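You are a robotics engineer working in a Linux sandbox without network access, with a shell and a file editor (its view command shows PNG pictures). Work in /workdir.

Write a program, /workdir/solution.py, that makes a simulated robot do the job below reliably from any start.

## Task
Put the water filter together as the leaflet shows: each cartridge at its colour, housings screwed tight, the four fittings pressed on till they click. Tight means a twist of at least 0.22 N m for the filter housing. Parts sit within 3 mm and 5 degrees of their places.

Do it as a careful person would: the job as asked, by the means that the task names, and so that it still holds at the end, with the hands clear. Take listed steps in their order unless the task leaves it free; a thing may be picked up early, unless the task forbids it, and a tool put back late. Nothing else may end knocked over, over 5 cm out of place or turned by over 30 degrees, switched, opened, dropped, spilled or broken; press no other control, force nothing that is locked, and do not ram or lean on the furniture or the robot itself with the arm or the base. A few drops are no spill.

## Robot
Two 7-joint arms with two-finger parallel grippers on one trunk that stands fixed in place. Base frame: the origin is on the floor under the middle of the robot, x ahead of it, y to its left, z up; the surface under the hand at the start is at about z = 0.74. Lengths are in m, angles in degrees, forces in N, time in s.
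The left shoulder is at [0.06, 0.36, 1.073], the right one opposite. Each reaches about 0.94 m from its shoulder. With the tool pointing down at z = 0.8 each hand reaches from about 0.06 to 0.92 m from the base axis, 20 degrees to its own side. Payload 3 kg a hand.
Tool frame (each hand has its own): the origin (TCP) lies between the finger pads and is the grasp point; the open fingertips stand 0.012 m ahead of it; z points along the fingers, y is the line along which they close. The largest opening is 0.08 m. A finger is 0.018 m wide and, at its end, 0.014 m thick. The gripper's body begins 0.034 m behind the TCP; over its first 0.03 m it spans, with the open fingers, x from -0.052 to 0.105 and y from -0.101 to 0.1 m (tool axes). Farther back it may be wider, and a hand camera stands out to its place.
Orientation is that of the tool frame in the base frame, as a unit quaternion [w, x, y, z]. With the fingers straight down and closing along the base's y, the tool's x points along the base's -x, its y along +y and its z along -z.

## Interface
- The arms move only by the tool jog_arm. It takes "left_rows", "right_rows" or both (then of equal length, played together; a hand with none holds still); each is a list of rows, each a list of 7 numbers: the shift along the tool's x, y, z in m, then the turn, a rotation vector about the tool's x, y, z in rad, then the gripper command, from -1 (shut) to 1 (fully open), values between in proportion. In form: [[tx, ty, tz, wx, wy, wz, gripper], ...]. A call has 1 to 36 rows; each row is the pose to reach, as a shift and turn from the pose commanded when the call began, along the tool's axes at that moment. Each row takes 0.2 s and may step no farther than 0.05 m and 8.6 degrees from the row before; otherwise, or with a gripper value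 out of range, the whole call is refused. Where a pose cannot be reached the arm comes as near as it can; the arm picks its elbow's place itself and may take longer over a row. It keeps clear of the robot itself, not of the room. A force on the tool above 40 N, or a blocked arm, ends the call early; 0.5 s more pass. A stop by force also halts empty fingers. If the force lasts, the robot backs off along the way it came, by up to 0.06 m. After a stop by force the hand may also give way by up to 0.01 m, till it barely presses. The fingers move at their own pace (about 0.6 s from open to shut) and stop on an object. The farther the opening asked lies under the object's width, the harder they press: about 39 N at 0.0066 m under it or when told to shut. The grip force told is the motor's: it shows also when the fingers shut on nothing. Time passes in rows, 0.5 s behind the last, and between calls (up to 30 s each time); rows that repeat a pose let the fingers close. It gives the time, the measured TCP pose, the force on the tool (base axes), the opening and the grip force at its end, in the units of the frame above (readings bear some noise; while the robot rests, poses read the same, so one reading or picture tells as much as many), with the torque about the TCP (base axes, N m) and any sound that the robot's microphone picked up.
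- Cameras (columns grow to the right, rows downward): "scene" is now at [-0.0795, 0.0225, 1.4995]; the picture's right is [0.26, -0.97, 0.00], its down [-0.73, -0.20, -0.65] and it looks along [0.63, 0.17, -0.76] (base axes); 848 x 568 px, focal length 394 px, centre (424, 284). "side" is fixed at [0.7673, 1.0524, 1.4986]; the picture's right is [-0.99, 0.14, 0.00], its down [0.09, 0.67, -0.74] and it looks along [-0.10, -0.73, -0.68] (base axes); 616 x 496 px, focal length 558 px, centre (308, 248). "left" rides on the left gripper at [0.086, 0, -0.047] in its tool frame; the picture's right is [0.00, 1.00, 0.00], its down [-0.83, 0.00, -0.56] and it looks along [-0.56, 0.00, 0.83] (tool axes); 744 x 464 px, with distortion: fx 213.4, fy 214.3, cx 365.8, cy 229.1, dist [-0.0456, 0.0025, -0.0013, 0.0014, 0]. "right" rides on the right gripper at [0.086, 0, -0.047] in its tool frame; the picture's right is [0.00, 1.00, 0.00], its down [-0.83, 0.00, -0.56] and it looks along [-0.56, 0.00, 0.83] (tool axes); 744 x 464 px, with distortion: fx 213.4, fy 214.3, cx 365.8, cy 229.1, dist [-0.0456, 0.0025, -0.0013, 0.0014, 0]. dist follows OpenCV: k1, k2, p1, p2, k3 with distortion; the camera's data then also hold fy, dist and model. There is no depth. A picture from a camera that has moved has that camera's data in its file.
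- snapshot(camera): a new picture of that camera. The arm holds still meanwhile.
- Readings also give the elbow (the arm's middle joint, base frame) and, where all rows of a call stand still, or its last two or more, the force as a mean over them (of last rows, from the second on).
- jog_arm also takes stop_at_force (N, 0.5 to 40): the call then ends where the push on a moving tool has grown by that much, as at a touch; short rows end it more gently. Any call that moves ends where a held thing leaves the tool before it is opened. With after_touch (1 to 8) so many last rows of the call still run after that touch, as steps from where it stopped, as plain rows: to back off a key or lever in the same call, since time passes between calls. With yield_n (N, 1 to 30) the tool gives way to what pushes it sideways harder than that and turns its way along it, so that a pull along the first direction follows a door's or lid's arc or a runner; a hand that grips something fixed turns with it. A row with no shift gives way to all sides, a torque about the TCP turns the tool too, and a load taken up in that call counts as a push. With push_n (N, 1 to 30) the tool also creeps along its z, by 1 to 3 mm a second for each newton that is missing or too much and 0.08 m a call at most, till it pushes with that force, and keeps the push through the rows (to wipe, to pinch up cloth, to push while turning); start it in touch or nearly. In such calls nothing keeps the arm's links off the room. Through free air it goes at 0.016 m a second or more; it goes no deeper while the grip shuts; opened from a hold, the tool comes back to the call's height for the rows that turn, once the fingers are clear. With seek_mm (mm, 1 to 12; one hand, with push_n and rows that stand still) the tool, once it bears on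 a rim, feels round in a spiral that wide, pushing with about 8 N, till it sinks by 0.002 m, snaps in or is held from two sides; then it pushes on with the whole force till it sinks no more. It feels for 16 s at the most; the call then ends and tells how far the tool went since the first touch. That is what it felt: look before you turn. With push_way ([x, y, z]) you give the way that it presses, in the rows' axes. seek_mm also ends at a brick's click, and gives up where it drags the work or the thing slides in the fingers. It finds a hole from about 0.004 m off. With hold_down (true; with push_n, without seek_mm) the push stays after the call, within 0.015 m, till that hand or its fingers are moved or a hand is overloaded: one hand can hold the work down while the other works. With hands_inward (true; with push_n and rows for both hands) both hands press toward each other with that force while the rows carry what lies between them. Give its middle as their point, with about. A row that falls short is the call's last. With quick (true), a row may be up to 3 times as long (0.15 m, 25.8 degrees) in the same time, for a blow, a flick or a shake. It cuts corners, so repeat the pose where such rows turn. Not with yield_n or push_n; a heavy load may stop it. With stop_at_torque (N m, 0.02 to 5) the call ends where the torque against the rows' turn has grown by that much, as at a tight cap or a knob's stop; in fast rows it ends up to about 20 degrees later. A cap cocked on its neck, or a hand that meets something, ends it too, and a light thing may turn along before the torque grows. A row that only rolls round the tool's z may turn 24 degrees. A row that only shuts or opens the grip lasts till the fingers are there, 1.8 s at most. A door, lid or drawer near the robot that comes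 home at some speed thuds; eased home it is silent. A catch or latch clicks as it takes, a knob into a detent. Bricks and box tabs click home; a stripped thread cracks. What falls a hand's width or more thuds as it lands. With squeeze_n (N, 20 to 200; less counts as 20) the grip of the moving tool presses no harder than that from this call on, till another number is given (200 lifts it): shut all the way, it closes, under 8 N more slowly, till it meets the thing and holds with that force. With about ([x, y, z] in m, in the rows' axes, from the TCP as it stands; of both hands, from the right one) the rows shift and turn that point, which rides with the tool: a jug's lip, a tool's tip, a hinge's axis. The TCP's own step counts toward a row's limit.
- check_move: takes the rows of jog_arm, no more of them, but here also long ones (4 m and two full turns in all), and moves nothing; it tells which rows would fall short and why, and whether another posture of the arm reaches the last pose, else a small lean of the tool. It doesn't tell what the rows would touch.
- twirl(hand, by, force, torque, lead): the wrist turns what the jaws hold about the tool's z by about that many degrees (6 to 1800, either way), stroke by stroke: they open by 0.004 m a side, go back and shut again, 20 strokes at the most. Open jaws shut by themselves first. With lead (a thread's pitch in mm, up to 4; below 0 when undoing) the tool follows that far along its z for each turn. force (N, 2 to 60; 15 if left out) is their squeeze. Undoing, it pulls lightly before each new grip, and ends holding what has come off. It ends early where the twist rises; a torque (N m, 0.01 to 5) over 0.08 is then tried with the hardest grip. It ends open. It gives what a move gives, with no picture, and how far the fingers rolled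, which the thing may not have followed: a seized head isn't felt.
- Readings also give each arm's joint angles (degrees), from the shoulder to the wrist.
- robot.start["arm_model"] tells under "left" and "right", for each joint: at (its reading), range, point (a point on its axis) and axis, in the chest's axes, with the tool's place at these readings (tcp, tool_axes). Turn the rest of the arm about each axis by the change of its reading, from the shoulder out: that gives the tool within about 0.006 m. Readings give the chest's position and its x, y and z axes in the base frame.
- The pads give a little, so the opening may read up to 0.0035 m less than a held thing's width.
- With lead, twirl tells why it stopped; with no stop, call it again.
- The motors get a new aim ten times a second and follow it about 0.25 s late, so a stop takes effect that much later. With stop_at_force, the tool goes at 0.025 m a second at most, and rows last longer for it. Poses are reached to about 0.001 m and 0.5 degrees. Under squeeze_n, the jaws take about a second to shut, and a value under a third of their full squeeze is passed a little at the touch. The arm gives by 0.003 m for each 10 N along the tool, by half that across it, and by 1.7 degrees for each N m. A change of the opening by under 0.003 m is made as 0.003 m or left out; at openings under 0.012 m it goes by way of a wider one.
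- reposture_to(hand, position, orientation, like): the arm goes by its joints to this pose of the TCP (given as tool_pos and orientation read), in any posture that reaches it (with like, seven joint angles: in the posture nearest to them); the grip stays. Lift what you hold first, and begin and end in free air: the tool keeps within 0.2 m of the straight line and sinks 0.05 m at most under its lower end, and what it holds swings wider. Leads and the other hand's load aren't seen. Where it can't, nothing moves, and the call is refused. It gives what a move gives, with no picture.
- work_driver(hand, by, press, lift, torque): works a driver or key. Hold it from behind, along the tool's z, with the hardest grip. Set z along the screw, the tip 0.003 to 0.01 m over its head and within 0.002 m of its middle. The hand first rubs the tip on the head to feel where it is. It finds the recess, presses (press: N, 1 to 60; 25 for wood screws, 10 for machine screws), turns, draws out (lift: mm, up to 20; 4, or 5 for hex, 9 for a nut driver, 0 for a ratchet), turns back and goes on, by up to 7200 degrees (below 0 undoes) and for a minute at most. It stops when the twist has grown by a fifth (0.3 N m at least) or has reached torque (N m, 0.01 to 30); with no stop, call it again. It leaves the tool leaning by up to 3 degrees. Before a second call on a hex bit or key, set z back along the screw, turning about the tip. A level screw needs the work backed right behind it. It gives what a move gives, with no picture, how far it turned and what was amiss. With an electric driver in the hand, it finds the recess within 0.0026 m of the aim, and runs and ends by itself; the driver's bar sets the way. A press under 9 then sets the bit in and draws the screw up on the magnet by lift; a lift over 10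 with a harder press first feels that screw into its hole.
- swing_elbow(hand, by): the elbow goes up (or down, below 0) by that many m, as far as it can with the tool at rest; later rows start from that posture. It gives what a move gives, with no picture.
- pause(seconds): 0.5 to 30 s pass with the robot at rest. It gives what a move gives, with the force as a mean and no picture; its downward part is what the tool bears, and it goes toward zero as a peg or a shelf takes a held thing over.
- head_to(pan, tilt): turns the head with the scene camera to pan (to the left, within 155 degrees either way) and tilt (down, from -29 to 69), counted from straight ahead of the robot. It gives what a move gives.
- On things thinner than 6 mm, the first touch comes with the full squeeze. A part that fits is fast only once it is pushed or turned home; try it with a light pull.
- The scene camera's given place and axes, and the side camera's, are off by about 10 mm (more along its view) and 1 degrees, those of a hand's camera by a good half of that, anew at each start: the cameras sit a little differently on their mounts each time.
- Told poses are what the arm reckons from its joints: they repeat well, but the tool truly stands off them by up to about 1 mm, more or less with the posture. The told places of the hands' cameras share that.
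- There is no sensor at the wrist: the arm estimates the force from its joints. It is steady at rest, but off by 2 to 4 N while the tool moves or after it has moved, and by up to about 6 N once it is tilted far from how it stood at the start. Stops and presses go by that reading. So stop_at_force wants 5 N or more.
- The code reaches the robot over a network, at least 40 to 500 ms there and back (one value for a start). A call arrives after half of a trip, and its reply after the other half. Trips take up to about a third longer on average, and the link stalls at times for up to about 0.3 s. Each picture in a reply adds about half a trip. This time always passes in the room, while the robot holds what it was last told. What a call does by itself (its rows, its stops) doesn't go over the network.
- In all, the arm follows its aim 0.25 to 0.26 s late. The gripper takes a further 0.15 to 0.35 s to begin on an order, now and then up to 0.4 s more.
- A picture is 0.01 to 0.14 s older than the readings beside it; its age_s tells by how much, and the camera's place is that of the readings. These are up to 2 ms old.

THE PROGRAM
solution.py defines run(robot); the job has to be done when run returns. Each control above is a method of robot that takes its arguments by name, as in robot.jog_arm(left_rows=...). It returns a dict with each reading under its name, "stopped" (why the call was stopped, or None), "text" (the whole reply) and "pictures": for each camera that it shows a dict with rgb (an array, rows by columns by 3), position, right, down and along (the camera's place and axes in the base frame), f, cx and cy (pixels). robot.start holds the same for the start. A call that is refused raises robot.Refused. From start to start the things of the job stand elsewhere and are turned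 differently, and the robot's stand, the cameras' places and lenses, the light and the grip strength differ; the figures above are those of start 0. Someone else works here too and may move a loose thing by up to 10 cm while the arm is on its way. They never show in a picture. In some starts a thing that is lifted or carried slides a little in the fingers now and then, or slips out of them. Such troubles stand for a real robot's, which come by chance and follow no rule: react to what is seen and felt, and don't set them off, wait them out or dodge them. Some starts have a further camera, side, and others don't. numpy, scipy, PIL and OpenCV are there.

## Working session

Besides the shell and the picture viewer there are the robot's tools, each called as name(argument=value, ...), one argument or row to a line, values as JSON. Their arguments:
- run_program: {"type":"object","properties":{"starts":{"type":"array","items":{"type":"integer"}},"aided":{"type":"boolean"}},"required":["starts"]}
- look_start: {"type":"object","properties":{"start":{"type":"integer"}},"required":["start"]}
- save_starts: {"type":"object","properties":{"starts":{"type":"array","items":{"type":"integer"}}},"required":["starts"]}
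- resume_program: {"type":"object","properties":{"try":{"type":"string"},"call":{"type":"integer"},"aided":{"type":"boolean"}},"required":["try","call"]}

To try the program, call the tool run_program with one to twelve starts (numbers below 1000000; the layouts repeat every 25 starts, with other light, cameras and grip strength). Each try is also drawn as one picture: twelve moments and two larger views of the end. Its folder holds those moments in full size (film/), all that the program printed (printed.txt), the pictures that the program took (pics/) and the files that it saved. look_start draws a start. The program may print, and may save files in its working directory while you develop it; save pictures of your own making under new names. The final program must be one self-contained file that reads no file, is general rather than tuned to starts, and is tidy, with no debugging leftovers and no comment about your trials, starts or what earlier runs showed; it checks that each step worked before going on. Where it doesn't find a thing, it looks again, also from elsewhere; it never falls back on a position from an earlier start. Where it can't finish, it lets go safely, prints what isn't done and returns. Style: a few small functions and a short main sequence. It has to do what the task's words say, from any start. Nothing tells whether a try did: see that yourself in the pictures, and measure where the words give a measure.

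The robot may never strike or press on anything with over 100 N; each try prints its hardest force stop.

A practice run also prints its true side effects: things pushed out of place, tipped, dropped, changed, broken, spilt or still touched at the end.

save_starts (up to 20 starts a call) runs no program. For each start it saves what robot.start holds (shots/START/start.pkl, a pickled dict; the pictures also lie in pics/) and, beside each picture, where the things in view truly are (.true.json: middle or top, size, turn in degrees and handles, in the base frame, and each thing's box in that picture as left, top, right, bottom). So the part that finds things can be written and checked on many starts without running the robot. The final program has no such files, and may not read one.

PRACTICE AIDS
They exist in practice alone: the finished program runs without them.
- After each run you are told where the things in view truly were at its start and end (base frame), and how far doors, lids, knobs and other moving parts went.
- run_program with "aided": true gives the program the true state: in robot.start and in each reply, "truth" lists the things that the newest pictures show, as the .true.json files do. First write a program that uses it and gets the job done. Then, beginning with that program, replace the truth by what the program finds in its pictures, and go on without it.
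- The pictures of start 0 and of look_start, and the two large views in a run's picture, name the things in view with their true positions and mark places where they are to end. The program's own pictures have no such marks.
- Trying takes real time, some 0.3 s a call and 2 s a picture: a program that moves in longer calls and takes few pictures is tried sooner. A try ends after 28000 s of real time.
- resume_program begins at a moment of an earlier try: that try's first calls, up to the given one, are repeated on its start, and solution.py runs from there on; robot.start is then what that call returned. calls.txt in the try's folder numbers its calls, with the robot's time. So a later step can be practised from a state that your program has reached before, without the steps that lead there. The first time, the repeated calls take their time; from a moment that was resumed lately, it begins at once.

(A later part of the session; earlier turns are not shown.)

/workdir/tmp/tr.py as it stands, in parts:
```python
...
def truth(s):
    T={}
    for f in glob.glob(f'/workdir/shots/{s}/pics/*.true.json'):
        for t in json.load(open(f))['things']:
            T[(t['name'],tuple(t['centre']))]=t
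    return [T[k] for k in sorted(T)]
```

```bash
cd /workdir && cat dev/vis0.py && cat tmp/ba.py && cat tmp/tr.py && cat tmp/mont.py
```

```text
import numpy as np, cv2, pickle
from scipy.spatial.transform import Rotation as Rot
from scipy.optimize import least_squares
np.set_printoptions(precision=4,suppress=True,linewidth=160)
Z=np.array([0,0,1.])
def rot(v): return cv2.Rodrigues(np.asarray(v,float))[0]
class View:
    def __init__(s,d):
        if isinstance(d,str): d=pickle.load(open(d,'rb'))
        s.d=d; s.rgb=d['rgb'].astype(np.float32)
        s.R0=Rot.from_matrix(np.c_[d['right'],d['down'],d['along']]).as_matrix(); s.t0=np.array(d['position'])
        s.f=np.array([d['f'],d.get('fy',d['f'])]); s.c=np.array([d['cx'],d['cy']]); s.dist=np.array(d.get('dist',np.zeros(5)),float)
    def pose(s,m): return s.R0@rot(m[3:6]), s.t0+s.R0@m[:3]
    def proj(s,P,m):
        R,t=s.pose(m); q=(P-t)@R; z=np.maximum(q[...,2],1e-3); x,y=q[...,0]/z,q[...,1]/z
        k1,k2,p1,p2,k3=s.dist; r=np.minimum(x*x+y*y,9); g=1+r*(k1+r*(k2+r*k3))
        return np.stack([x*g+2*p1*x*y+p2*(r+2*x*x),y*g+p1*(r+2*y*y)+2*p2*x*y],-1)*s.f+s.c
    def ray(s,uv,m):
        K=np.array([[s.f[0],0,s.c[0]],[0,s.f[1],s.c[1]],[0,0,1]])
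        n=cv2.undistortPointsIter(np.array(uv,float).reshape(-1,1,2),K,s.dist,None,None,(3,50,1e-9))[:,0]
        R,t=s.pose(m); return t,np.c_[n,np.ones(len(n))]@R.T
    def at(s,uv,z,m):
        t,r=s.ray(uv,m); return t+r*((z-t[2])/r[:,2:])
    def sample(s,uv):
        uv=uv.astype(np.float32); return cv2.remap(s.rgb,uv[...,0],uv[...,1],cv2.INTER_CUBIC,borderValue=(np.nan,)*3)
    def edges(s,p,n,w,c):
        o=np.arange(-w-1,w+1.01,.25)
        I=s.sample(p[:,None]+n[:,None]*o[None,:,None]); g=(I[:,4:]-I[:,:-4]); o=o[2:-2]
        g=np.where(np.abs(c).sum(1)[:,None]>0,(g*c[:,None]).sum(-1),np.linalg.norm(g,axis=-1)); g=np.nan_to_num(g)
        from scipy.ndimage import gaussian_filter1d
        g=gaussian_filter1d(g,2,axis=1)
        k=np.clip(g.argmax(1),1,len(o)-2); i=np.arange(len(p)); a,b,e=g[i,k-1],g[i,k],g[i,k+1]
        off=o[k]+.25*.5*(a-e)/np.minimum(a-2*b+e,-1e-6)
        return p+n*off[:,None],(b>6)&(b>=a)&(b>=e)
def circle(c,r,n=24,a0=0,a1=2*np.pi):
    a=a0+(a1-a0)*(np.arange(n)+.5)/n; d=np.c_[np.cos(a),np.sin(a),0*a]
    return np.asarray(c)+r*d,np.c_[-d[:,1],d[:,0],0*a],-d
def line(a,b,inw,n=6,m=.15):
    a,b=np.array(a,float),np.array(b,float); t=np.linspace(m,1-m,n)[:,None]
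    return a+(b-a)*t,np.tile((b-a)/np.linalg.norm(b-a),(n,1)),np.tile(np.array(inw,float),(n,1))
def fit(views,model,x0,sig,widths=(10,6,3,2,2),mask=None):
    """model(x,view)-> m, list of (P,T,In,colour)"""
    x=np.array(x0,float); x0=x.copy(); sig=np.array(sig,float)
    for w in widths:
        obs=[]
        for v in views:
            m,cs=model(x,v); P,T,In=[np.vstack([c[k] for c in cs]) for k in range(3)]
            C=np.vstack([np.tile(c[3],(len(c[0]),1)) for c in cs]).astype(float)
            p=v.proj(P,m); t=v.proj(P+T*1e-4,m)-p; n=np.c_[-t[:,1],t[:,0]]; n/=np.linalg.norm(n,axis=1)[:,None]+1e-12
            n*=np.sign(((v.proj(P+In*1e-4,m)-p)*n).sum(1))[:,None]
            e,ok=v.edges(p,n,w,C); ok&=((p[:,1]<300)|(abs(p[:,0]-355)<50))&(p[:,0]>8)&(p[:,0]<736)&(p[:,1]>8)
            obs.append((e,n,ok))
        def res(y):
            x=x0+y*sig; r=[]
            for v,(e,n,ok) in zip(views,obs):
                m,cs=model(x,v); r.append(((v.proj(np.vstack([c[0] for c in cs]),m)-e)*n).sum(1)[ok])
            return np.concatenate(r+[y*.05])
        s=least_squares(res,(x-x0)/np.where(sig>0,sig,1),loss='cauchy',f_scale=max(.3,w/5),max_nfev=15); x=x0+s.x*sig
    return x,s.fun[:-len(x)],obs
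def draw(v,model,x,obs=None,k=3):
    im=cv2.resize(v.d['rgb'][...,::-1],None,fx=k,fy=k,interpolation=cv2.INTER_CUBIC)
    m,cs=model(x,v)
    for c in cs:
        for p in v.proj(c[0],m): cv2.circle(im,tuple(np.round((p+.5)*k-.5).astype(int).clip(-9999,9999).tolist()),1,(255,0,255),-1)
    return im
import sys; sys.path.insert(0,'dev')
from vis0 import *
r='runs/007_start3/'
views=[View(r+f'cal{i}.pkl') for i in range(10)]+[View(r+f'{n}.pkl') for n in('near0','near1','near2','fing1')]
P0=dict(mx=.00713,my=.003,mz=.0058,rx=.0003,ry=-.0019,rz=-.005,x=.6583,y=.29465,yaw=.7543,ztop=.7738,pitch=.088,sw=.02386,sb=.0376,sh=.0049,sa=0,zc=.7886,rco=.0233,rci=.0195,
 oa=-.162,ob=.0236,ro=.0107,ra=.159,rb=.0236,ba=.159,bb=-.024,zp=.786,rp=.0095,rpi=.005,ga=-.162,gb=-.022,gz=.786,gi=.005,e0=.185,e1=-.185,e2=.048,e3=-.048,ze=.773,zf=.765,rf=.005)
names=list(P0)
YEL,BLK,GRN,RED,BLU=(.5,.5,-1),(-.4,-.4,-.4),(-1,0,0),(0,-.7,-.7),(-.7,-.7,0)
def model(x,v):
    g=dict(zip(names,x)); R=rot(Z*g['yaw']); o=np.array([g['x'],g['y'],0]); cs=[]
    for k,col in ((1,YEL),(0,BLK),(-1,GRN)):
        a0,a1,b0,b1,z=g['sa']+k*g['pitch']-g['sw'],g['sa']+k*g['pitch']+g['sw'],g['sb']-g['sh'],g['sb']+g['sh'],g['ztop']
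        cs+=[(*line((a0,b0,z),(a1,b0,z),(0,1,0),10),col),(*line((a0,b1,z),(a1,b1,z),(0,-1,0),10),col),(*line((a0,b0,z),(a0,b1,z),(1,0,0),4,.25),col),(*line((a1,b0,z),(a1,b1,z),(-1,0,0),4,.25),col)]
    cs.append((*circle((g['oa'],g['ob'],g['ztop']),g['ro']),(0,-.3,-1)))
    cam=(v.pose(x[:6])[1]-o)@R
    for a_,b,col in((g['ra'],g['rb'],RED),(g['ba'],g['bb'],BLU)):
        c=np.array([a_,b,0]); a=np.arctan2(*(cam-c)[1::-1])
        cs.append((*circle(c+Z*g['zp'],g['rp'],12,a+1.9,a+4.38),col)); cs.append((*circle(c+Z*g['ztop'],g['rp'],12,a-1.2,a+1.2),col))
        cs.append((*circle(c+Z*g['zp'],g['rpi'],12),BLK))
    cs.append((*circle((g['ga'],g['gb'],g['gz']),g['gi'],16),BLK))
    for k in(1,0,-1):
        c=np.array([k*g['pitch'],0,0])
        cs.append((*circle(c+Z*g['zc'],g['rci'],30),BLK))
        cs.append((*circle(c+Z*g['zc'],g['rco'],30),(.4,.4,.4)))
    cs.append((*circle((-g['pitch'],0,g['zf']),g['rf'],12),(1,0,0)))
    W=(0,0,1);z=g['ze']
    cs+=[(*line((g['e0'],-.048,z),(g['e0'],.048,z),(-1,0,0),6),W),(*line((g['e1'],-.048,z),(g['e1'],.048,z),(1,0,0),6),W),(*line((-.18,g['e2'],z),(.18,g['e2'],z),(0,-1,0),12),W),(*line((-.18,g['e3'],z),(.18,g['e3'],z),(0,1,0),12),W)]
    return x[:6],[(P@R.T+o,T@R.T,I@R.T,c) for P,T,I,c in cs]
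x0=np.array(list(P0.values()),float)
sig=np.array([.01]*3+[.02]*3+[.005,.005,.02]+[.005]*(len(x0)-9))
x,res,obs=fit(views,model,x0,sig,(5,4,3,2,1.5))
print(dict(zip(names,x.round(5).tolist())),np.median(abs(res)),len(res))
np.save('tmp/ba3.npy',x)
a=draw(views[10],model,x)[::-1,::-1][300:900,400:1900]; b=draw(views[12],model,x)[::-1,::-1][300:900,400:1900]
cv2.imwrite('tmp/a.png',np.vstack([a,b]))
import json,glob,pickle,numpy as np
def truth(s):
    T={}
    for f in glob.glob(f'/workdir/shots/{s}/pics/*.true.json'):
        for t in json.load(open(f))['things']:
            T[(t['name'],tuple(t['centre']))]=t
    return [T[k] for k in sorted(T)]
import sys,cv2,numpy as np
# usage: mont.py dir cols scale y0,y1,x0,x1 names...
d,cols,k,crop=sys.argv[1],int(sys.argv[2]),float(sys.argv[3]),list(map(int,sys.argv[4].split(',')))
ims=[]
for n in sys.argv[5:]:
    i=cv2.imread(f'{d}/{n}.png')
    if i is None: print('missing',n); continue
    if i.shape[0]==464: i=i[::-1,::-1]
    i=cv2.resize(i[crop[0]:crop[1],crop[2]:crop[3]],None,fx=k,fy=k,interpolation=cv2.INTER_CUBIC if k>1 else cv2.INTER_AREA).copy()
    cv2.putText(i,n,(4,16),0,.6,(0,255,255),2); ims.append(i)
h=max(i.shape[0] for i in ims);w=max(i.shape[1] for i in ims)
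ims=[np.pad(i,((0,h-i.shape[0]),(0,w-i.shape[1]),(0,0))) for i in ims]
while len(ims)%cols: ims.append(ims[0]*0)
cv2.imwrite('/workdir/tmp/a.png',np.vstack([np.hstack(ims[i:i+cols]) for i in range(0,len(ims),cols)]))
```

View /workdir/start0/pics/000_scene.png

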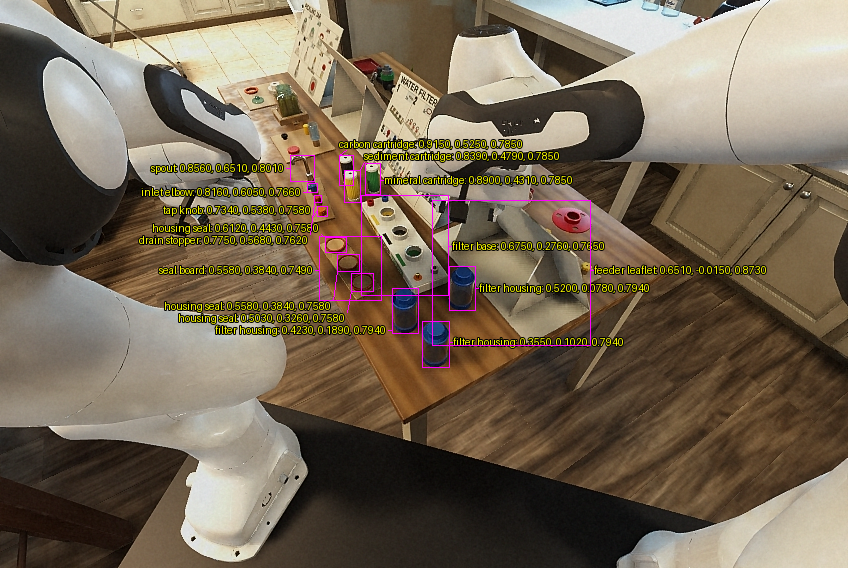

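```bash
cd /workdir && cat tmp/truths.txt | head -60; python3 -c "
import sys; sys.path.insert(0,'tmp')
from tr import *
for t in truth(3): print({k:v for k,v in t.items() if k not in ('box',)})
"; cat dev/e14.py
```

```text
== 0 ['scene', 'right', 'left', 'side'] [0.3931, 0.5449, 0.994] [0.4783, 0.0809, 1.0553] [0.0, 0.0, 1.0, 0.0] [14.9, 49.4] [0.0001, 0.0001, 1.0731]
    carbon cartridge [0.915, 0.525, 0.785] [0.038, 0.038, 0.09] -112.0 0 [0.74, 0.83] 
    drain stopper [0.775, 0.568, 0.762] [0.018, 0.018, 0.026] -144.0 0 [0.748, 0.775] 
    feeder leaflet [0.651, -0.015, 0.873] [0.42, 0.193, 0.265] 45.0 0 [0.74, 1.005] 
    filter base [0.675, 0.276, 0.765] [0.37, 0.096, 0.05] -139.0 0 [0.74, 0.79] 
    filter housing [0.355, 0.102, 0.794] [0.057, 0.057, 0.108] -108.0 0 [0.74, 0.848] 
    filter housing [0.423, 0.189, 0.794] [0.057, 0.057, 0.108] -155.0 0 [0.74, 0.848] 
    filter housing [0.52, 0.078, 0.794] [0.057, 0.057, 0.108] -131.0 0 [0.74, 0.848] 
    housing seal [0.503, 0.326, 0.758] [0.057, 0.057, 0.004] -133.0 0 [0.756, 0.761] 
    housing seal [0.558, 0.384, 0.758] [0.057, 0.057, 0.004] -133.0 0 [0.756, 0.761] 
    housing seal [0.612, 0.443, 0.758] [0.057, 0.057, 0.004] -133.0 0 [0.756, 0.761] 
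    inlet elbow [0.816, 0.605, 0.766] [0.018, 0.029, 0.036] -144.0 0 [0.749, 0.784] 
    mineral cartridge [0.89, 0.431, 0.785] [0.038, 0.038, 0.09] -127.0 0 [0.74, 0.83] 
    seal board [0.558, 0.384, 0.749] [0.23, 0.07, 0.018] -133.0 0 [0.74, 0.758] 
    sediment cartridge [0.839, 0.479, 0.785] [0.038, 0.038, 0.09] -147.0 0 [0.74, 0.83] 
    spout [0.856, 0.651, 0.801] [0.019, 0.053, 0.106] -144.0 3 [0.747, 0.855] 
    tap knob [0.734, 0.538, 0.758] [0.025, 0.025, 0.019] -144.0 0 [0.748, 0.767] 
== 1 ['scene', 'right', 'left', 'side'] [0.4474, 0.4773, 1.0338] [0.5966, 0.007, 1.0189] [0.001, 0.0, 1.0, 0.0] [15.6, 48.4] [-0.0, -0.0002, 1.0731]
    carbon cartridge [0.918, 0.574, 0.785] [0.038, 0.038, 0.09] -106.0 0 [0.74, 0.83] 
    drain stopper [0.757, 0.549, 0.762] [0.018, 0.018, 0.026] -133.0 0 [0.748, 0.775] 
    feeder leaflet [0.651, -0.015, 0.873] [0.42, 0.193, 0.265] 45.0 0 [0.74, 1.005] 
    filter base [0.658, 0.28, 0.765] [0.37, 0.096, 0.05] -131.0 0 [0.74, 0.79] 
    filter housing [0.342, 0.107, 0.794] [0.057, 0.057, 0.108] -103.0 0 [0.74, 0.848] 
    filter housing [0.408, 0.236, 0.794] [0.057, 0.057, 0.108] -133.0 0 [0.74, 0.848] 
    filter housing [0.511, 0.077, 0.794] [0.057, 0.057, 0.108] -149.0 0 [0.74, 0.848] 
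    housing seal [0.515, 0.307, 0.758] [0.057, 0.057, 0.004] -134.0 0 [0.756, 0.761] 
    housing seal [0.571, 0.365, 0.758] [0.057, 0.057, 0.004] -134.0 0 [0.756, 0.761] 
    housing seal [0.626, 0.423, 0.758] [0.057, 0.057, 0.004] -134.0 0 [0.756, 0.761] 
    inlet elbow [0.79, 0.593, 0.766] [0.018, 0.029, 0.036] -133.0 0 [0.749, 0.784] 
    mineral cartridge [0.902, 0.47, 0.785] [0.038, 0.038, 0.09] -106.0 0 [0.74, 0.83] 
    seal board [0.571, 0.365, 0.749] [0.23, 0.07, 0.018] -134.0 0 [0.74, 0.758] 
    sediment cartridge [0.807, 0.481, 0.785] [0.038, 0.038, 0.09] -161.0 0 [0.74, 0.83] 
    spout [0.821, 0.646, 0.801] [0.019, 0.053, 0.106] -133.0 3 [0.747, 0.855] 
    tap knob [0.723, 0.512, 0.758] [0.025, 0.025, 0.019] -133.0 0 [0.748, 0.767] 
== 2 ['scene', 'right', 'left', 'side'] [0.3875, 0.5483, 1.0697] [0.4783, 0.0818, 1.0758] [0.0, 0.001, 1.0, 0.0] [15.6, 47.9] [0.0, 0.0002, 1.073]
    carbon cartridge [0.908, 0.624, 0.785] [0.038, 0.038, 0.09] -124.0 0 [0.74, 0.83] 
    drain stopper [0.744, 0.519, 0.762] [0.018, 0.018, 0.026] -134.0 0 [0.748, 0.775] 
    feeder leaflet [0.651, -0.015, 0.873] [0.42, 0.193, 0.265] 45.0 0 [0.74, 1.005] 
    filter base [0.672, 0.274, 0.765] [0.37, 0.096, 0.05] -139.0 0 [0.74, 0.79] 
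    filter housing [0.354, 0.132, 0.794] [0.057, 0.057, 0.108] -107.0 0 [0.74, 0.848] 
    filter housing [0.436, 0.178, 0.794] [0.057, 0.057, 0.108] -140.0 0 [0.74, 0.848] 
    filter housing [0.521, 0.065, 0.794] [0.057, 0.057, 0.108] -145.0 0 [0.74, 0.848] 
    housing seal [0.509, 0.319, 0.758] [0.057, 0.057, 0.004] -132.0 0 [0.756, 0.761] 
    housing seal [0.561, 0.379, 0.758] [0.057, 0.057, 0.004] -132.0 0 [0.756, 0.761] 
    housing seal [0.614, 0.439, 0.758] [0.057, 0.057, 0.004] -132.0 0 [0.756, 0.761] 
    inlet elbow [0.779, 0.562, 0.766] [0.018, 0.029, 0.036] -134.0 0 [0.749, 0.784] 
    mineral cartridge [0.93, 0.473, 0.785] [0.038, 0.038, 0.09] -141.0 0 [0.74, 0.83] 
    seal board [0.562, 0.379, 0.749] [0.23, 0.07, 0.018] -131.0 0 [0.74, 0.758] 
    sediment cartridge [0.828, 0.501, 0.785] [0.038, 0.038, 0.09] -135.0 0 [0.74, 0.83] 
    spout [0.811, 0.614, 0.801] [0.019, 0.053, 0.106] -134.0 3 [0.747, 0.855] 
    tap knob [0.709, 0.483, 0.758] [0.025, 0.025, 0.019] -134.0 0 [0.748, 0.767] 
== 3 ['scene', 'right', 'left', 'side'] [0.4209, 0.4243, 1.0611] [0.5415, 0.0298, 1.0379] [-0.001, 0.0, 1.0, 0.0] [15.1, 45.3] [-0.0, -0.0, 1.0731]
    carbon cartridge [0.894, 0.563, 0.785] [0.038, 0.038, 0.09] -148.0 0 [0.74, 0.83] 
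    drain stopper [0.734, 0.571, 0.762] [0.018, 0.018, 0.026] -130.0 0 [0.748, 0.775] 
    feeder leaflet [0.651, -0.015, 0.873] [0.42, 0.193, 0.265] 45.0 0 [0.74, 1.005] 
    filter base [0.657, 0.292, 0.765] [0.37, 0.096, 0.05] -137.0 0 [0.74, 0.79] 
    filter housing [0.424, 0.155, 0.794] [0.057, 0.057, 0.108] -162.0 0 [0.74, 0.848] 
    filter housing [0.441, 0.004, 0.794] [0.057, 0.057, 0.108] -133.0 0 [0.74, 0.848] 
    filter housing [0.513, 0.091, 0.794] [0.057, 0.057, 0.108] -153.0 0 [0.74, 0.848] 
    housing seal [0.542, 0.34, 0.758] [0.057, 0.057, 0.004] -129.0 0 [0.756, 0.761] 
{'name': 'carbon cartridge', 'centre': [0.894, 0.563, 0.785], 'size': [0.038, 0.038, 0.09], 'yaw': -148.0, 'tilt': 0, 'foot_top_z': [0.74, 0.83]}
{'name': 'drain stopper', 'centre': [0.734, 0.571, 0.762], 'size': [0.018, 0.018, 0.026], 'yaw': -130.0, 'tilt': 0, 'foot_top_z': [0.748, 0.775]}
{'name': 'feeder leaflet', 'centre': [0.651, -0.015, 0.873], 'size': [0.42, 0.193, 0.265], 'yaw': 45.0, 'tilt': 0, 'foot_top_z': [0.74, 1.005]}
{'name': 'filter base', 'centre': [0.657, 0.292, 0.765], 'size': [0.37, 0.096, 0.05], 'yaw': -137.0, 'tilt': 0, 'foot_top_z': [0.74, 0.79]}
{'name': 'filter housing', 'centre': [0.424, 0.155, 0.794], 'size': [0.057, 0.057, 0.108], 'yaw': -162.0, 'tilt': 0, 'foot_top_z': [0.74, 0.848]}
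{'name': 'filter housing', 'centre': [0.441, 0.004, 0.794], 'size': [0.057, 0.057, 0.108], 'yaw': -133.0, 'tilt': 0, 'foot_top_z': [0.74, 0.848]}
{'name': 'filter housing', 'centre': [0.513, 0.091, 0.794], 'size': [0.057, 0.057, 0.108], 'yaw': -153.0, 'tilt': 0, 'foot_top_z': [0.74, 0.848]}
{'name': 'housing seal', 'centre': [0.542, 0.34, 0.758], 'size': [0.057, 0.057, 0.004], 'yaw': -129.0, 'tilt': 0, 'foot_top_z': [0.756, 0.761]}
{'name': 'housing seal', 'centre': [0.591, 0.402, 0.758], 'size': [0.057, 0.057, 0.004], 'yaw': -129.0, 'tilt': 0, 'foot_top_z': [0.756, 0.761]}
{'name': 'housing seal', 'centre': [0.641, 0.465, 0.758], 'size': [0.057, 0.057, 0.004], 'yaw': -129.0, 'tilt': 0, 'foot_top_z': [0.756, 0.761]}
{'name': 'inlet elbow', 'centre': [0.764, 0.617, 0.766], 'size': [0.018, 0.029, 0.036], 'yaw': -130.0, 'tilt': 0, 'foot_top_z': [0.749, 0.784]}
{'name': 'mineral cartridge', 'centre': [0.942, 0.522, 0.785], 'size': [0.038, 0.038, 0.09], 'yaw': -149.0, 'tilt': 0, 'foot_top_z': [0.74, 0.83]}
{'name': 'seal board', 'centre': [0.592, 0.402, 0.749], 'size': [0.23, 0.07, 0.018], 'yaw': -128.0, 'tilt': 0, 'foot_top_z': [0.74, 0.758]}
{'name': 'sediment cartridge', 'centre': [0.825, 0.506, 0.785], 'size': [0.038, 0.038, 0.09], 'yaw': -142.0, 'tilt': 0, 'foot_top_z': [0.74, 0.83]}
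{'name': 'spout', 'centre': [0.792, 0.672, 0.801], 'size': [0.019, 0.053, 0.106], 'yaw': -130.0, 'tilt': 3, 'foot_top_z': [0.747, 0.855]}
{'name': 'tap knob', 'centre': [0.702, 0.533, 0.758], 'size': [0.025, 0.025, 0.019], 'yaw': -130.0, 'tilt': 0, 'foot_top_z': [0.748, 0.767]}
def run(robot):
    L=Arm(robot,'left'); Rr=Arm(robot,'right'); rep=Arm.rep; Arm.rep=lambda s,t='':None
    Rr.go(Rr.p+Z*.08); Rr.go(np.array([.35,-.40,1.15]),down(0))
    cp,cR=L.p,L.R
    def mv(p,R,step=.04,hold=1):
        nonlocal cp,cR
        a0,l0=split(cR,L.azi(cp)); a1,l1=split(R,L.azi(p))
        n=max(1,int(np.ceil(max(np.linalg.norm(p-cp)/step,(abs(a1-a0)+np.degrees(np.linalg.norm(l1-l0)))/8))))
        rows=[[*(cR.T@(p-cp)*t),*Rot.from_matrix(cR.T@rot(l0+(l1-l0)*t)@down(a0+(a1-a0)*t)).as_rotvec(),1] for t in np.arange(1,n+1)/n]
        L.jog(rows+[rows[-1]]*hold); cp,cR=p,R
        return np.r_[(L.p-p)*1000,np.degrees(Rot.from_matrix(L.R@R.T).as_rotvec())].round(1)
    rng=np.random.default_rng(0)
    for k in range(14):
        p=np.array([.62,.36,.95])+rng.uniform(-1,1,3)*[.1,.1,.0]; az=rng.uniform(-100,50); R=down(az,rng.uniform(0,15))
        print(k,mv(p,R),mv(p-Z*.03,R,.01,2),mv(p-Z*.04,R,.002,2),mv(p-Z*.04,R,.002,2))
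    R=down(12,50); mv(np.array([.75,.50,.97]),R)
    for lean in (40,52):
      for d in (.885,.895,.905,.915):
        R=down(12,lean); p=np.array([.06+d*np.cos(.21),.36+d*np.sin(.21),.824])
        r=robot.check_move(left_rows=[[*map(float,cR.T@(p-cp)),*map(float,Rot.from_matrix(cR.T@R).as_rotvec()),1.]])
        print(lean,d,r['text'][:230].replace('\n',' | '))
    print(list(r))
```

```bash
cd /workdir && ls runs/003_start3 runs/007_start3 runs/004_start3 runs/017_start3 | head -120; python3 tmp/mont.py runs/007_start3 2 1.2 0,464,0,744 cal0 cal3 near0 fing1
```

```text
runs/003_start3:
calls.txt
film
film.png
pics
printed.txt
solution.py

runs/004_start3:
base0.pkl
base0.png
base1.pkl
base1.png
base2.pkl
base2.png
calls.txt
film
film.png
fit.pkl
fit.png
leaf0.pkl
leaf0.png
leaf1.pkl
leaf1.png
leaf2.pkl
leaf2.png
leaf3.pkl
leaf3.png
pics
printed.txt
seal.pkl
seal.png
solution.py

runs/007_start3:
cal0.pkl
cal0.png
cal1.pkl
cal1.png
cal2.pkl
cal2.png
cal3.pkl
cal3.png
cal4.pkl
cal4.png
cal5.pkl
cal5.png
cal6.pkl
cal6.png
cal7.pkl
cal7.png
cal8.pkl
cal8.png
cal9.pkl
cal9.png
calls.txt
film
film.png
fing-0.5.pkl
fing-0.5.png
fing-1.pkl
fing-1.png
fing0.5.pkl
fing0.5.png
fing0.pkl
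fing0.png
fing1.pkl
fing1.png
fit0.pkl
fit0.png
fit1.pkl
fit1.png
fit2.pkl
fit2.png
fit3.pkl
fit3.png
hou0.pkl
hou0.png
hou1.pkl
hou1.png
near0.pkl
near0.png
near1.pkl
near1.png
near2.pkl
near2.png
pics
printed.txt
seal0.pkl
seal0.png
seal1.pkl
seal1.png
seal2.pkl
seal2.png
solution.py

runs/017_start3:
calls.txt
e0.pkl
e0.png
e1.pkl
e1.png
e2.pkl
e2.png
e3.pkl
e3.png
e4.pkl
e4.png
e5.pkl
e5.png
ep0.pkl
ep0.png
ep1.pkl
ep1.png
ep2.pkl
ep2.png
ep3.pkl
ep3.png
ep4.pkl
ep4.png
```

View /workdir/tmp/a.png

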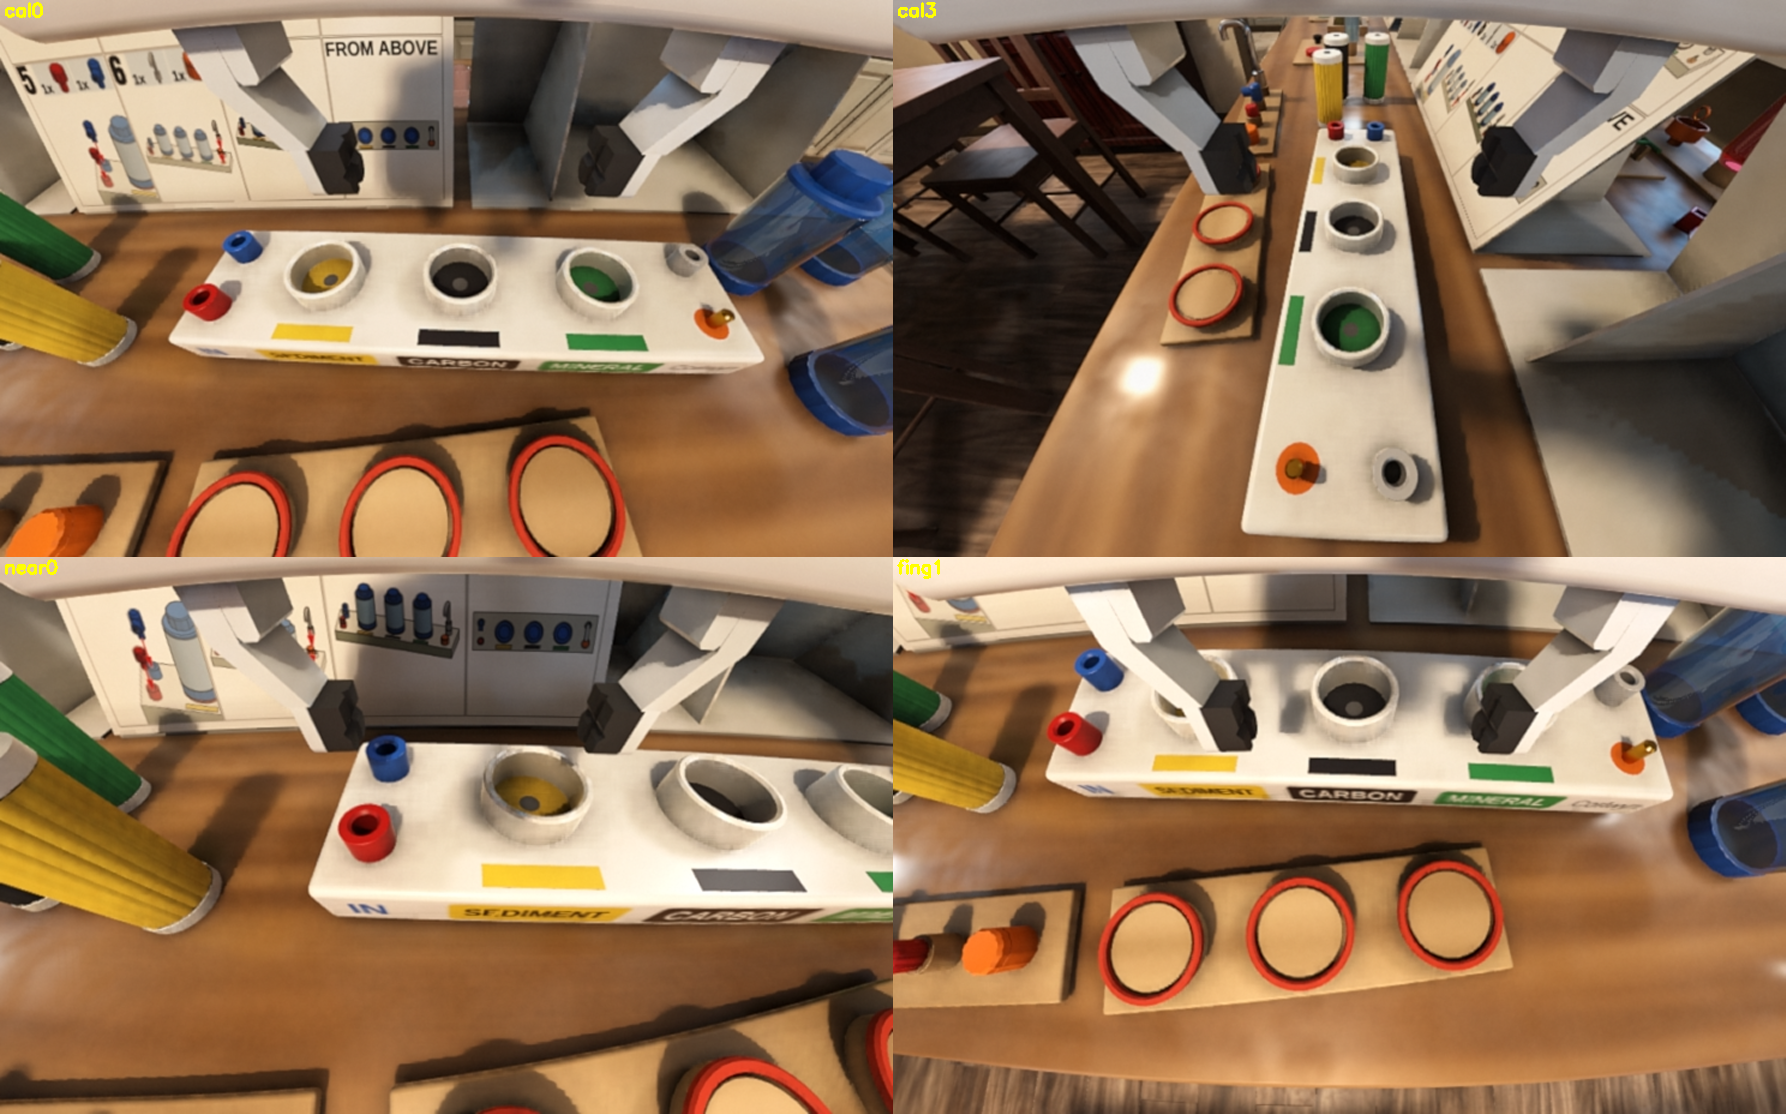

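```bash
cd /workdir && python3 tmp/mont.py runs/004_start3 2 1.3 0,464,0,744 leaf0 leaf1 leaf2 leaf3
```

```text
(no output)
```

View /workdir/tmp/a.png

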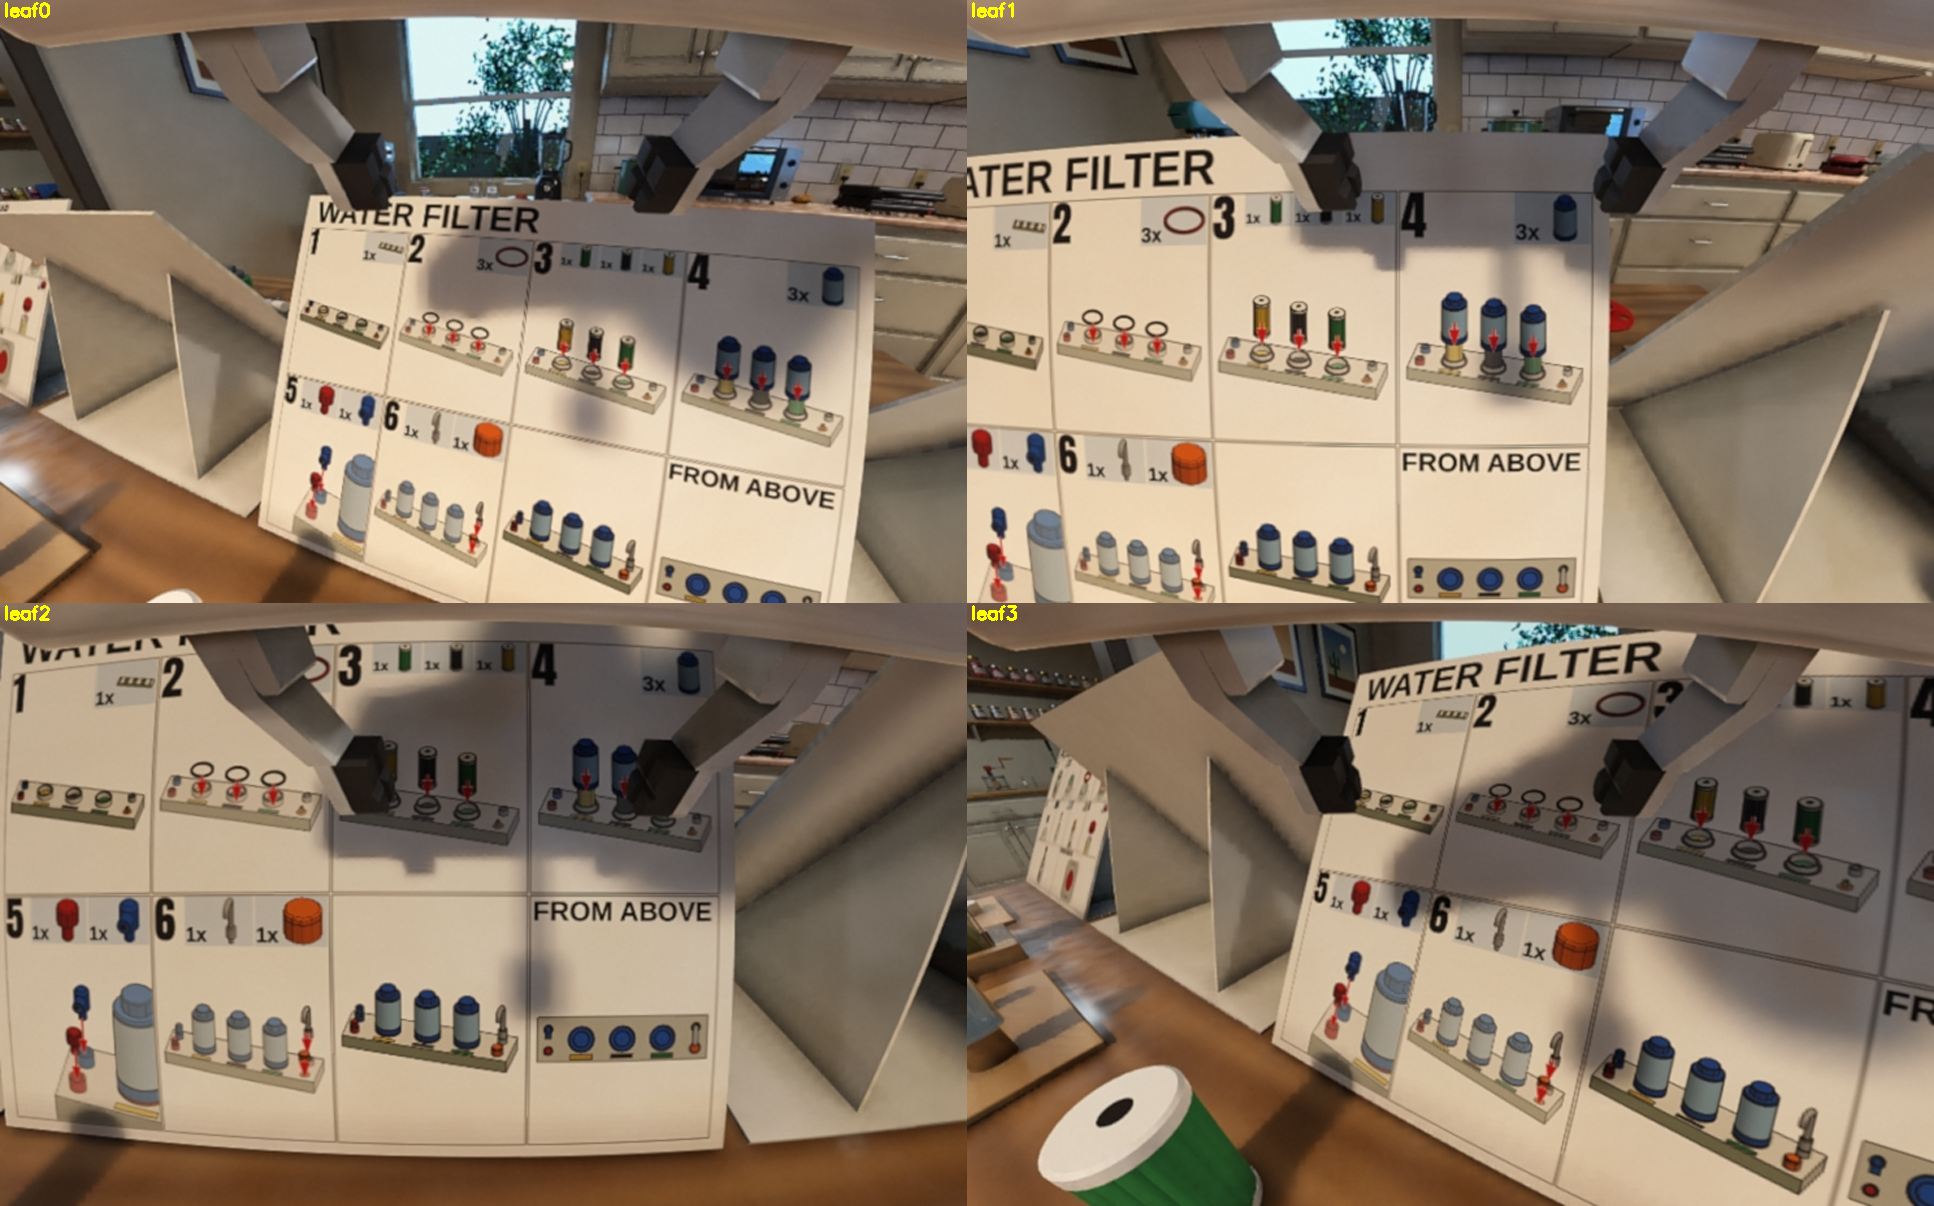

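```bash
cd /workdir && cat dev/e13.py; cut -c1-230 runs/017_start3/printed.txt | head -70
```

```text
def run(robot):
    L=Arm(robot,'left')
    def show(tag,name):
        d=L.snap(tag); t=things(d,name); b=things(d,'filter base')
        if t: t=t[0]; print('  >>',tag,t['tilt'],t['centre'],t['foot_top_z'],t['yaw'],b and b[0]['centre'])
    def push(p,R,name,tag,zs):
        for k,z in enumerate(zs):
            L.go(p+Z*z,R,step=.002,hold=3); show(f'{tag}p{k}',name)
    def pick(c,R,name,tag,w):
        L.go(np.array([*L.p[:2],.92])); L.go(np.array([*c[:2],.92]),R,g=op(w)); L.go(c+Z*.02,R,step=.02); L.go(c,R,step=.004,hold=2,stop_at_force=10); show(tag+'0',name)
        L.jog([[0,0,0,0,0,0,-1]],squeeze_n=200); L.g=-1; L.rep('close'); show(tag+'1',name); L.go(c+Z*.02,R,step=.004); L.go(c+Z*.11,R); show(tag+'2',name)
    R=down(50); c=np.array([.734,.571,.775]); pick(c,R,'stopper','s',.04)
    p=bp(.158,.024,.775+.026); L.go(p+Z*.05,R); L.go(p+Z*.018,R,step=.01,hold=2); show('s3','stopper')
    push(p,R,'stopper','s',(.008,.004,0,-.003,-.006)); L.go(L.p+Z*.002,R); L.jog([[0,0,0,0,0,0,0]]); L.g=0; L.go(L.p+Z*.05,R); show('s4','stopper')
    n=np.array([-.766,.643,0]); R=down(50,12); c=np.array([.7682,.6135,.778])+.0055*n; pick(c,R,'elbow','e',.05)
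    R=down(np.degrees(BY)+25,12); p=bp(.158,-.022,.778+.026)+.0055*R[:,1]; L.go(p+Z*.05,R); L.go(p+Z*.018,R,step=.01,hold=2); show('e3','elbow')
    push(p,R,'elbow','e',(.008,.004,0,-.003,-.006))
    L.go(L.p+Z*.002,R); R=down(np.degrees(BY),12); p=bp(.158,-.022,L.p[2])+.0055*R[:,1]; L.go(p,R,ang=3,hold=2); show('e4','elbow')
    push(p,R,'elbow','f',(-.003,-.006))
    L.go(L.p+Z*.002,R); L.jog([[0,0,0,0,0,0,.2]]); L.g=.2; L.go(L.p+Z*.05,R); show('e5','elbow')
go err 0.0005 0.00 t 127.6 [0.7214 0.3552 0.9204] F [0.3, 0.6, 0.5] T [-0.05, 0.0, -0.16] w 0.0496 0.0 q [  1  29  -1 100   0  51 -44]  []
go err 0.0015 0.16 t 130.8 [0.7348 0.5712 0.9188] F [2.8, 0.1, 1.2] T [-0.01, 0.24, -0.07] w 0.0395 0.0 q [ -1  39 -21  87  15  57  24]  []
go err 0.0007 0.49 t 133.0 [0.7339 0.5706 0.7944] F [0.6, 0.4, 2.6] T [-0.09, 0.05, -0.11] w 0.0395 0.0 q [ -3  50 -17  87  18  46  22]  []
go err 0.0007 0.27 t 135.0 [0.7343 0.5713 0.7755] F [0.9, 0.6, 0.5] T [-0.09, 0.01, -0.05] w 0.0395 0.1 q [ -4  52 -16  86  19  44  22]  []
  >> s0 0 [0.734, 0.571, 0.762] [0.748, 0.775] -130.0 [0.656, 0.292, 0.765]
close t 136.4 [0.7344 0.5713 0.7756] F [0.9, 0.6, 0.7] T [-0.13, 0.0, -0.05] w 0.0167 39.7 q [ -4  52 -16  86  19  44  22]  []
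  >> s1 0 [0.734, 0.571, 0.762] [0.748, 0.775] -129.0 [0.656, 0.292, 0.765]
go err 0.0004 0.27 t 138.5 [0.7341 0.5707 0.7947] F [1.3, 1.1, 0.1] T [-0.21, 0.11, -0.16] w 0.0167 39.8 q [ -3  50 -17  86  18  46  22]  []
go err 0.0009 0.44 t 140.0 [0.7336 0.571  0.8858] F [0.7, 0.6, 0.9] T [-0.12, 0.04, -0.02] w 0.0167 40.3 q [ -2  41 -19  88  16  53  24]  []
  >> s2 1 [0.734, 0.571, 0.872] [0.858, 0.885] -129.0 [0.656, 0.292, 0.765]
go err 0.0011 0.15 t 141.9 [0.7574 0.4202 0.8499] F [1.6, 2.0, 1.0] T [-0.15, 0.24, -0.12] w 0.0167 40.2 q [ 10  44 -18  90  16  49  36]  []
go err 0.0004 0.13 t 143.7 [0.7572 0.4205 0.8191] F [1.9, 0.0, 1.9] T [-0.01, 0.19, -0.01] w 0.0167 40.5 q [ 10  47 -17  90  17  47  36]  []
  >> s3 1 [0.757, 0.42, 0.805] [0.792, 0.819] -129.0 [0.656, 0.292, 0.765]
go err 0.0010 0.26 t 146.3 [0.7575 0.4207 0.8098] F [3.4, 1.6, 1.9] T [-0.05, -0.03, -0.01] w 0.0167 39.9 q [  9  48 -17  89  17  46  35]  []
  >> sp0 1 [0.758, 0.42, 0.796] [0.782, 0.809] -129.0 [0.656, 0.292, 0.765]
go err 0.0004 0.42 t 148.3 [0.7573 0.4205 0.8049] F [2.3, 3.6, 3.2] T [-0.13, -0.16, 0.01] w 0.0167 40.4 q [  9  48 -17  90  18  45  35]  []
  >> sp1 1 [0.758, 0.42, 0.791] [0.778, 0.804] -129.0 [0.656, 0.292, 0.765]
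go err 0.0018 0.40 t 150.1 [0.7575 0.4204 0.8028] F [3.3, 2.8, 6.1] T [-0.12, 0.05, -0.1] w 0.0167 40.0 q [  9  48 -16  89  18  45  35]  []
  >> sp2 1 [0.758, 0.42, 0.789] [0.776, 0.802] -130.0 [0.656, 0.292, 0.765]
go err 0.0046 0.40 t 152.1 [0.7578 0.4203 0.8026] F [0.7, 2.5, 14.5] T [-0.05, 0.12, -0.01] w 0.0167 40.3 q [  9  48 -17  89  18  45  36]  []
  >> sp3 1 [0.758, 0.42, 0.789] [0.775, 0.802] -129.0 [0.656, 0.292, 0.765]
go err 0.0063 0.33 t 154.3 [0.758  0.4207 0.8012] F [-2.4, 3.2, 24.6] T [-0.17, 0.11, -0.14] w 0.0165 39.9 q [  9  49 -17  89  17  45  35]  ['heard: snap']
  >> sp4 0 [0.758, 0.42, 0.788] [0.775, 0.801] -129.0 [0.656, 0.292, 0.765]
go err 0.0022 0.15 t 155.6 [0.7581 0.4208 0.801 ] F [-0.7, 3.4, 21.1] T [-0.2, 0.12, -0.11] w 0.0165 39.8 q [  9  49 -17  89  17  45  35]  []
go err 0.0113 0.48 t 158.4 [0.7556 0.4193 0.84  ] F [0.4, 1.0, 1.8] T [-0.16, -0.1, -0.18] w 0.0395 0.1 q [ 10  44 -18  90  16  49  36]  []
  >> s4 0 [0.758, 0.42, 0.788] [0.775, 0.801] -129.0 [0.656, 0.292, 0.765]
go err 0.0013 0.00 t 160.0 [0.7567 0.4186 0.9201] F [2.0, 1.3, 0.8] T [-0.37, 0.12, -0.17] w 0.0395 0.0 q [ 11  37 -19  89  14  56  37]  []
go err 0.0018 0.32 t 162.0 [0.7627 0.618  0.9193] F [1.2, 0.0, 0.4] T [-0.24, 0.08, 0.17] w 0.0496 0.0 q [ -1  42 -23  86  12  45  25]  []
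go err 0.0004 0.04 t 164.2 [0.7644 0.6169 0.7981] F [-0.1, 0.0, 2.1] T [0.05, -0.1, -0.08] w 0.0496 0.1 q [ -4  54 -19  84  15  35  25]  []
go err 0.0005 0.04 t 166.5 [0.7645 0.6171 0.7779] F [0.9, 1.2, 1.9] T [-0.14, -0.07, 0.04] w 0.0496 0.0 q [ -4  56 -18  82  15  34  25]  []
  >> e0 0 [0.764, 0.617, 0.766] [0.749, 0.784] -129.0 [0.656, 0.292, 0.765]
close t 167.9 [0.7645 0.6171 0.778 ] F [0.9, 1.2, 2.0] T [-0.16, -0.07, 0.05] w 0.0281 40.1 q [ -4  56 -18  82  15  34  25]  []
  >> e1 0 [0.765, 0.617, 0.766] [0.749, 0.784] -130.0 [0.656, 0.292, 0.765]
go err 0.0006 0.04 t 170.1 [0.7637 0.6166 0.7983] F [0.3, 1.0, 1.1] T [-0.12, -0.05, -0.03] w 0.0281 40.0 q [ -4  54 -19  84  14  35  25]  []
go err 0.0005 0.04 t 171.5 [0.764  0.6175 0.8878] F [1.2, 0.4, 1.9] T [-0.15, -0.03, -0.11] w 0.0281 40.3 q [ -2  45 -21  86  12  42  25]  []
  >> e2 0 [0.764, 0.617, 0.876] [0.858, 0.894] -130.0 [0.656, 0.292, 0.765]
go err 0.0010 0.18 t 173.8 [0.7843 0.3879 0.854 ] F [2.2, 0.1, 1.5] T [-0.14, 0.15, 0.09] w 0.0281 39.9 q [ 22  48 -28  87  12  45  63]  []
go err 0.0005 0.33 t 175.7 [0.7837 0.389  0.8216] F [2.2, 1.3, 2.5] T [-0.25, 0.07, 0.07] w 0.0281 39.6 q [ 21  51 -27  87  13  42  63]  []
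  >> e3 0 [0.784, 0.389, 0.81] [0.792, 0.828] -111.0 [0.656, 0.292, 0.765]
go err 0.0006 0.35 t 178.1 [0.7839 0.3891 0.8118] F [1.9, 1.0, 2.0] T [-0.1, 0.03, 0.04] w 0.0281 39.7 q [ 20  52 -26  86  14  42  63]  []
  >> ep0 0 [0.784, 0.388, 0.8] [0.782, 0.818] -111.0 [0.656, 0.292, 0.765]
go err 0.0002 0.43 t 179.9 [0.7836 0.3888 0.8082] F [1.1, 4.2, 1.1] T [-0.3, -0.02, 0.09] w 0.0281 40.0 q [ 21  52 -26  87  13  41  63]  []
  >> ep1 0 [0.784, 0.388, 0.796] [0.778, 0.814] -111.0 [0.656, 0.292, 0.765]
go err 0.0014 0.18 t 181.9 [0.7838 0.3888 0.8054] F [1.9, 4.8, 2.2] T [0.02, -0.11, 0.07] w 0.0281 39.8 q [ 20  53 -26  86  14  41  63]  []
  >> ep2 0 [0.784, 0.388, 0.794] [0.776, 0.811] -111.0 [0.656, 0.292, 0.765]
go err 0.0043 0.20 t 183.9 [0.784  0.3888 0.8053] F [-1.2, 4.3, 11.2] T [0.03, -0.04, 0.04] w 0.0281 40.2 q [ 20  53 -26  86  14  41  63]  []
  >> ep3 0 [0.784, 0.388, 0.793] [0.776, 0.811] -111.0 [0.656, 0.292, 0.765]
go err 0.0063 0.43 t 186.1 [0.7839 0.3891 0.8043] F [-5.0, 6.2, 20.7] T [-0.03, 0.04, 0.09] w 0.0281 39.5 q [ 20  53 -26  86  14  40  63]  ['heard: snap']
  >> ep4 0 [0.784, 0.388, 0.792] [0.774, 0.81] -112.0 [0.656, 0.292, 0.765]
go err 0.0020 0.26 t 187.3 [0.784  0.3891 0.8043] F [-3.2, 6.0, 17.1] T [-0.14, 0.02, -0.13] w 0.0279 40.7 q [ 20  53 -26  86  13  41  63]  []
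go err 0.0028 0.98 t 190.6 [0.7841 0.3894 0.8019] F [-3.2, 3.1, 13.9] T [-0.22, -0.13, 0.19] w 0.0283 39.9 q [ 15  50 -19  90  10  33  40]  []
  >> e4 0 [0.785, 0.388, 0.792] [0.775, 0.81] -112.0 [0.657, 0.291, 0.765]
go err 0.0015 0.35 t 192.2 [0.7842 0.3894 0.8017] F [-6.5, 2.0, 14.1] T [-0.26, -0.16, 0.23] w 0.0281 39.9 q [ 15  50 -18  90  10  33  38]  []
  >> fp0 0 [0.785, 0.388, 0.792] [0.775, 0.81] -112.0 [0.657, 0.291, 0.765]
go err 0.0035 0.55 t 193.9 [0.7855 0.3892 0.8014] F [-7.9, 0.3, 19.9] T [-0.28, -0.11, -0.03] w 0.0281 39.9 q [ 14  50 -18  90  10  33  38]  []
  >> fp1 0 [0.786, 0.388, 0.792] [0.775, 0.81] -112.0 [0.657, 0.292, 0.765]
go err 0.0020 0.32 t 195.2 [0.7855 0.3892 0.8014] F [-5.8, -0.6, 16.1] T [-0.33, -0.14, 0.0] w 0.0281 39.8 q [ 14  50 -18  90  10  33  38]  []
go err 0.0093 1.13 t 198.4 [0.7858 0.3907 0.8422] F [1.1, 0.9, 1.1] T [-0.09, 0.06, -0.02] w 0.0483 0.0 q [ 16  46 -20  90   9  38  40]  []
  >> e5 0 [0.781, 0.394, 0.792] [0.775, 0.81] -110.0 [0.655, 0.295, 0.765]
```

```bash
cd /workdir && python3 - <<'E'
import cv2,numpy as np
ims=[cv2.resize(cv2.imread(f'shots/{s}/pics/000_left.png')[::-1,::-1],None,fx=.5,fy=.5,interpolation=cv2.INTER_AREA) for s in range(25)]
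cv2.imwrite('tmp/a.png',np.vstack([np.hstack(ims[i:i+5]) for i in range(0,25,5)]))
E
```

```text
(no output)
```

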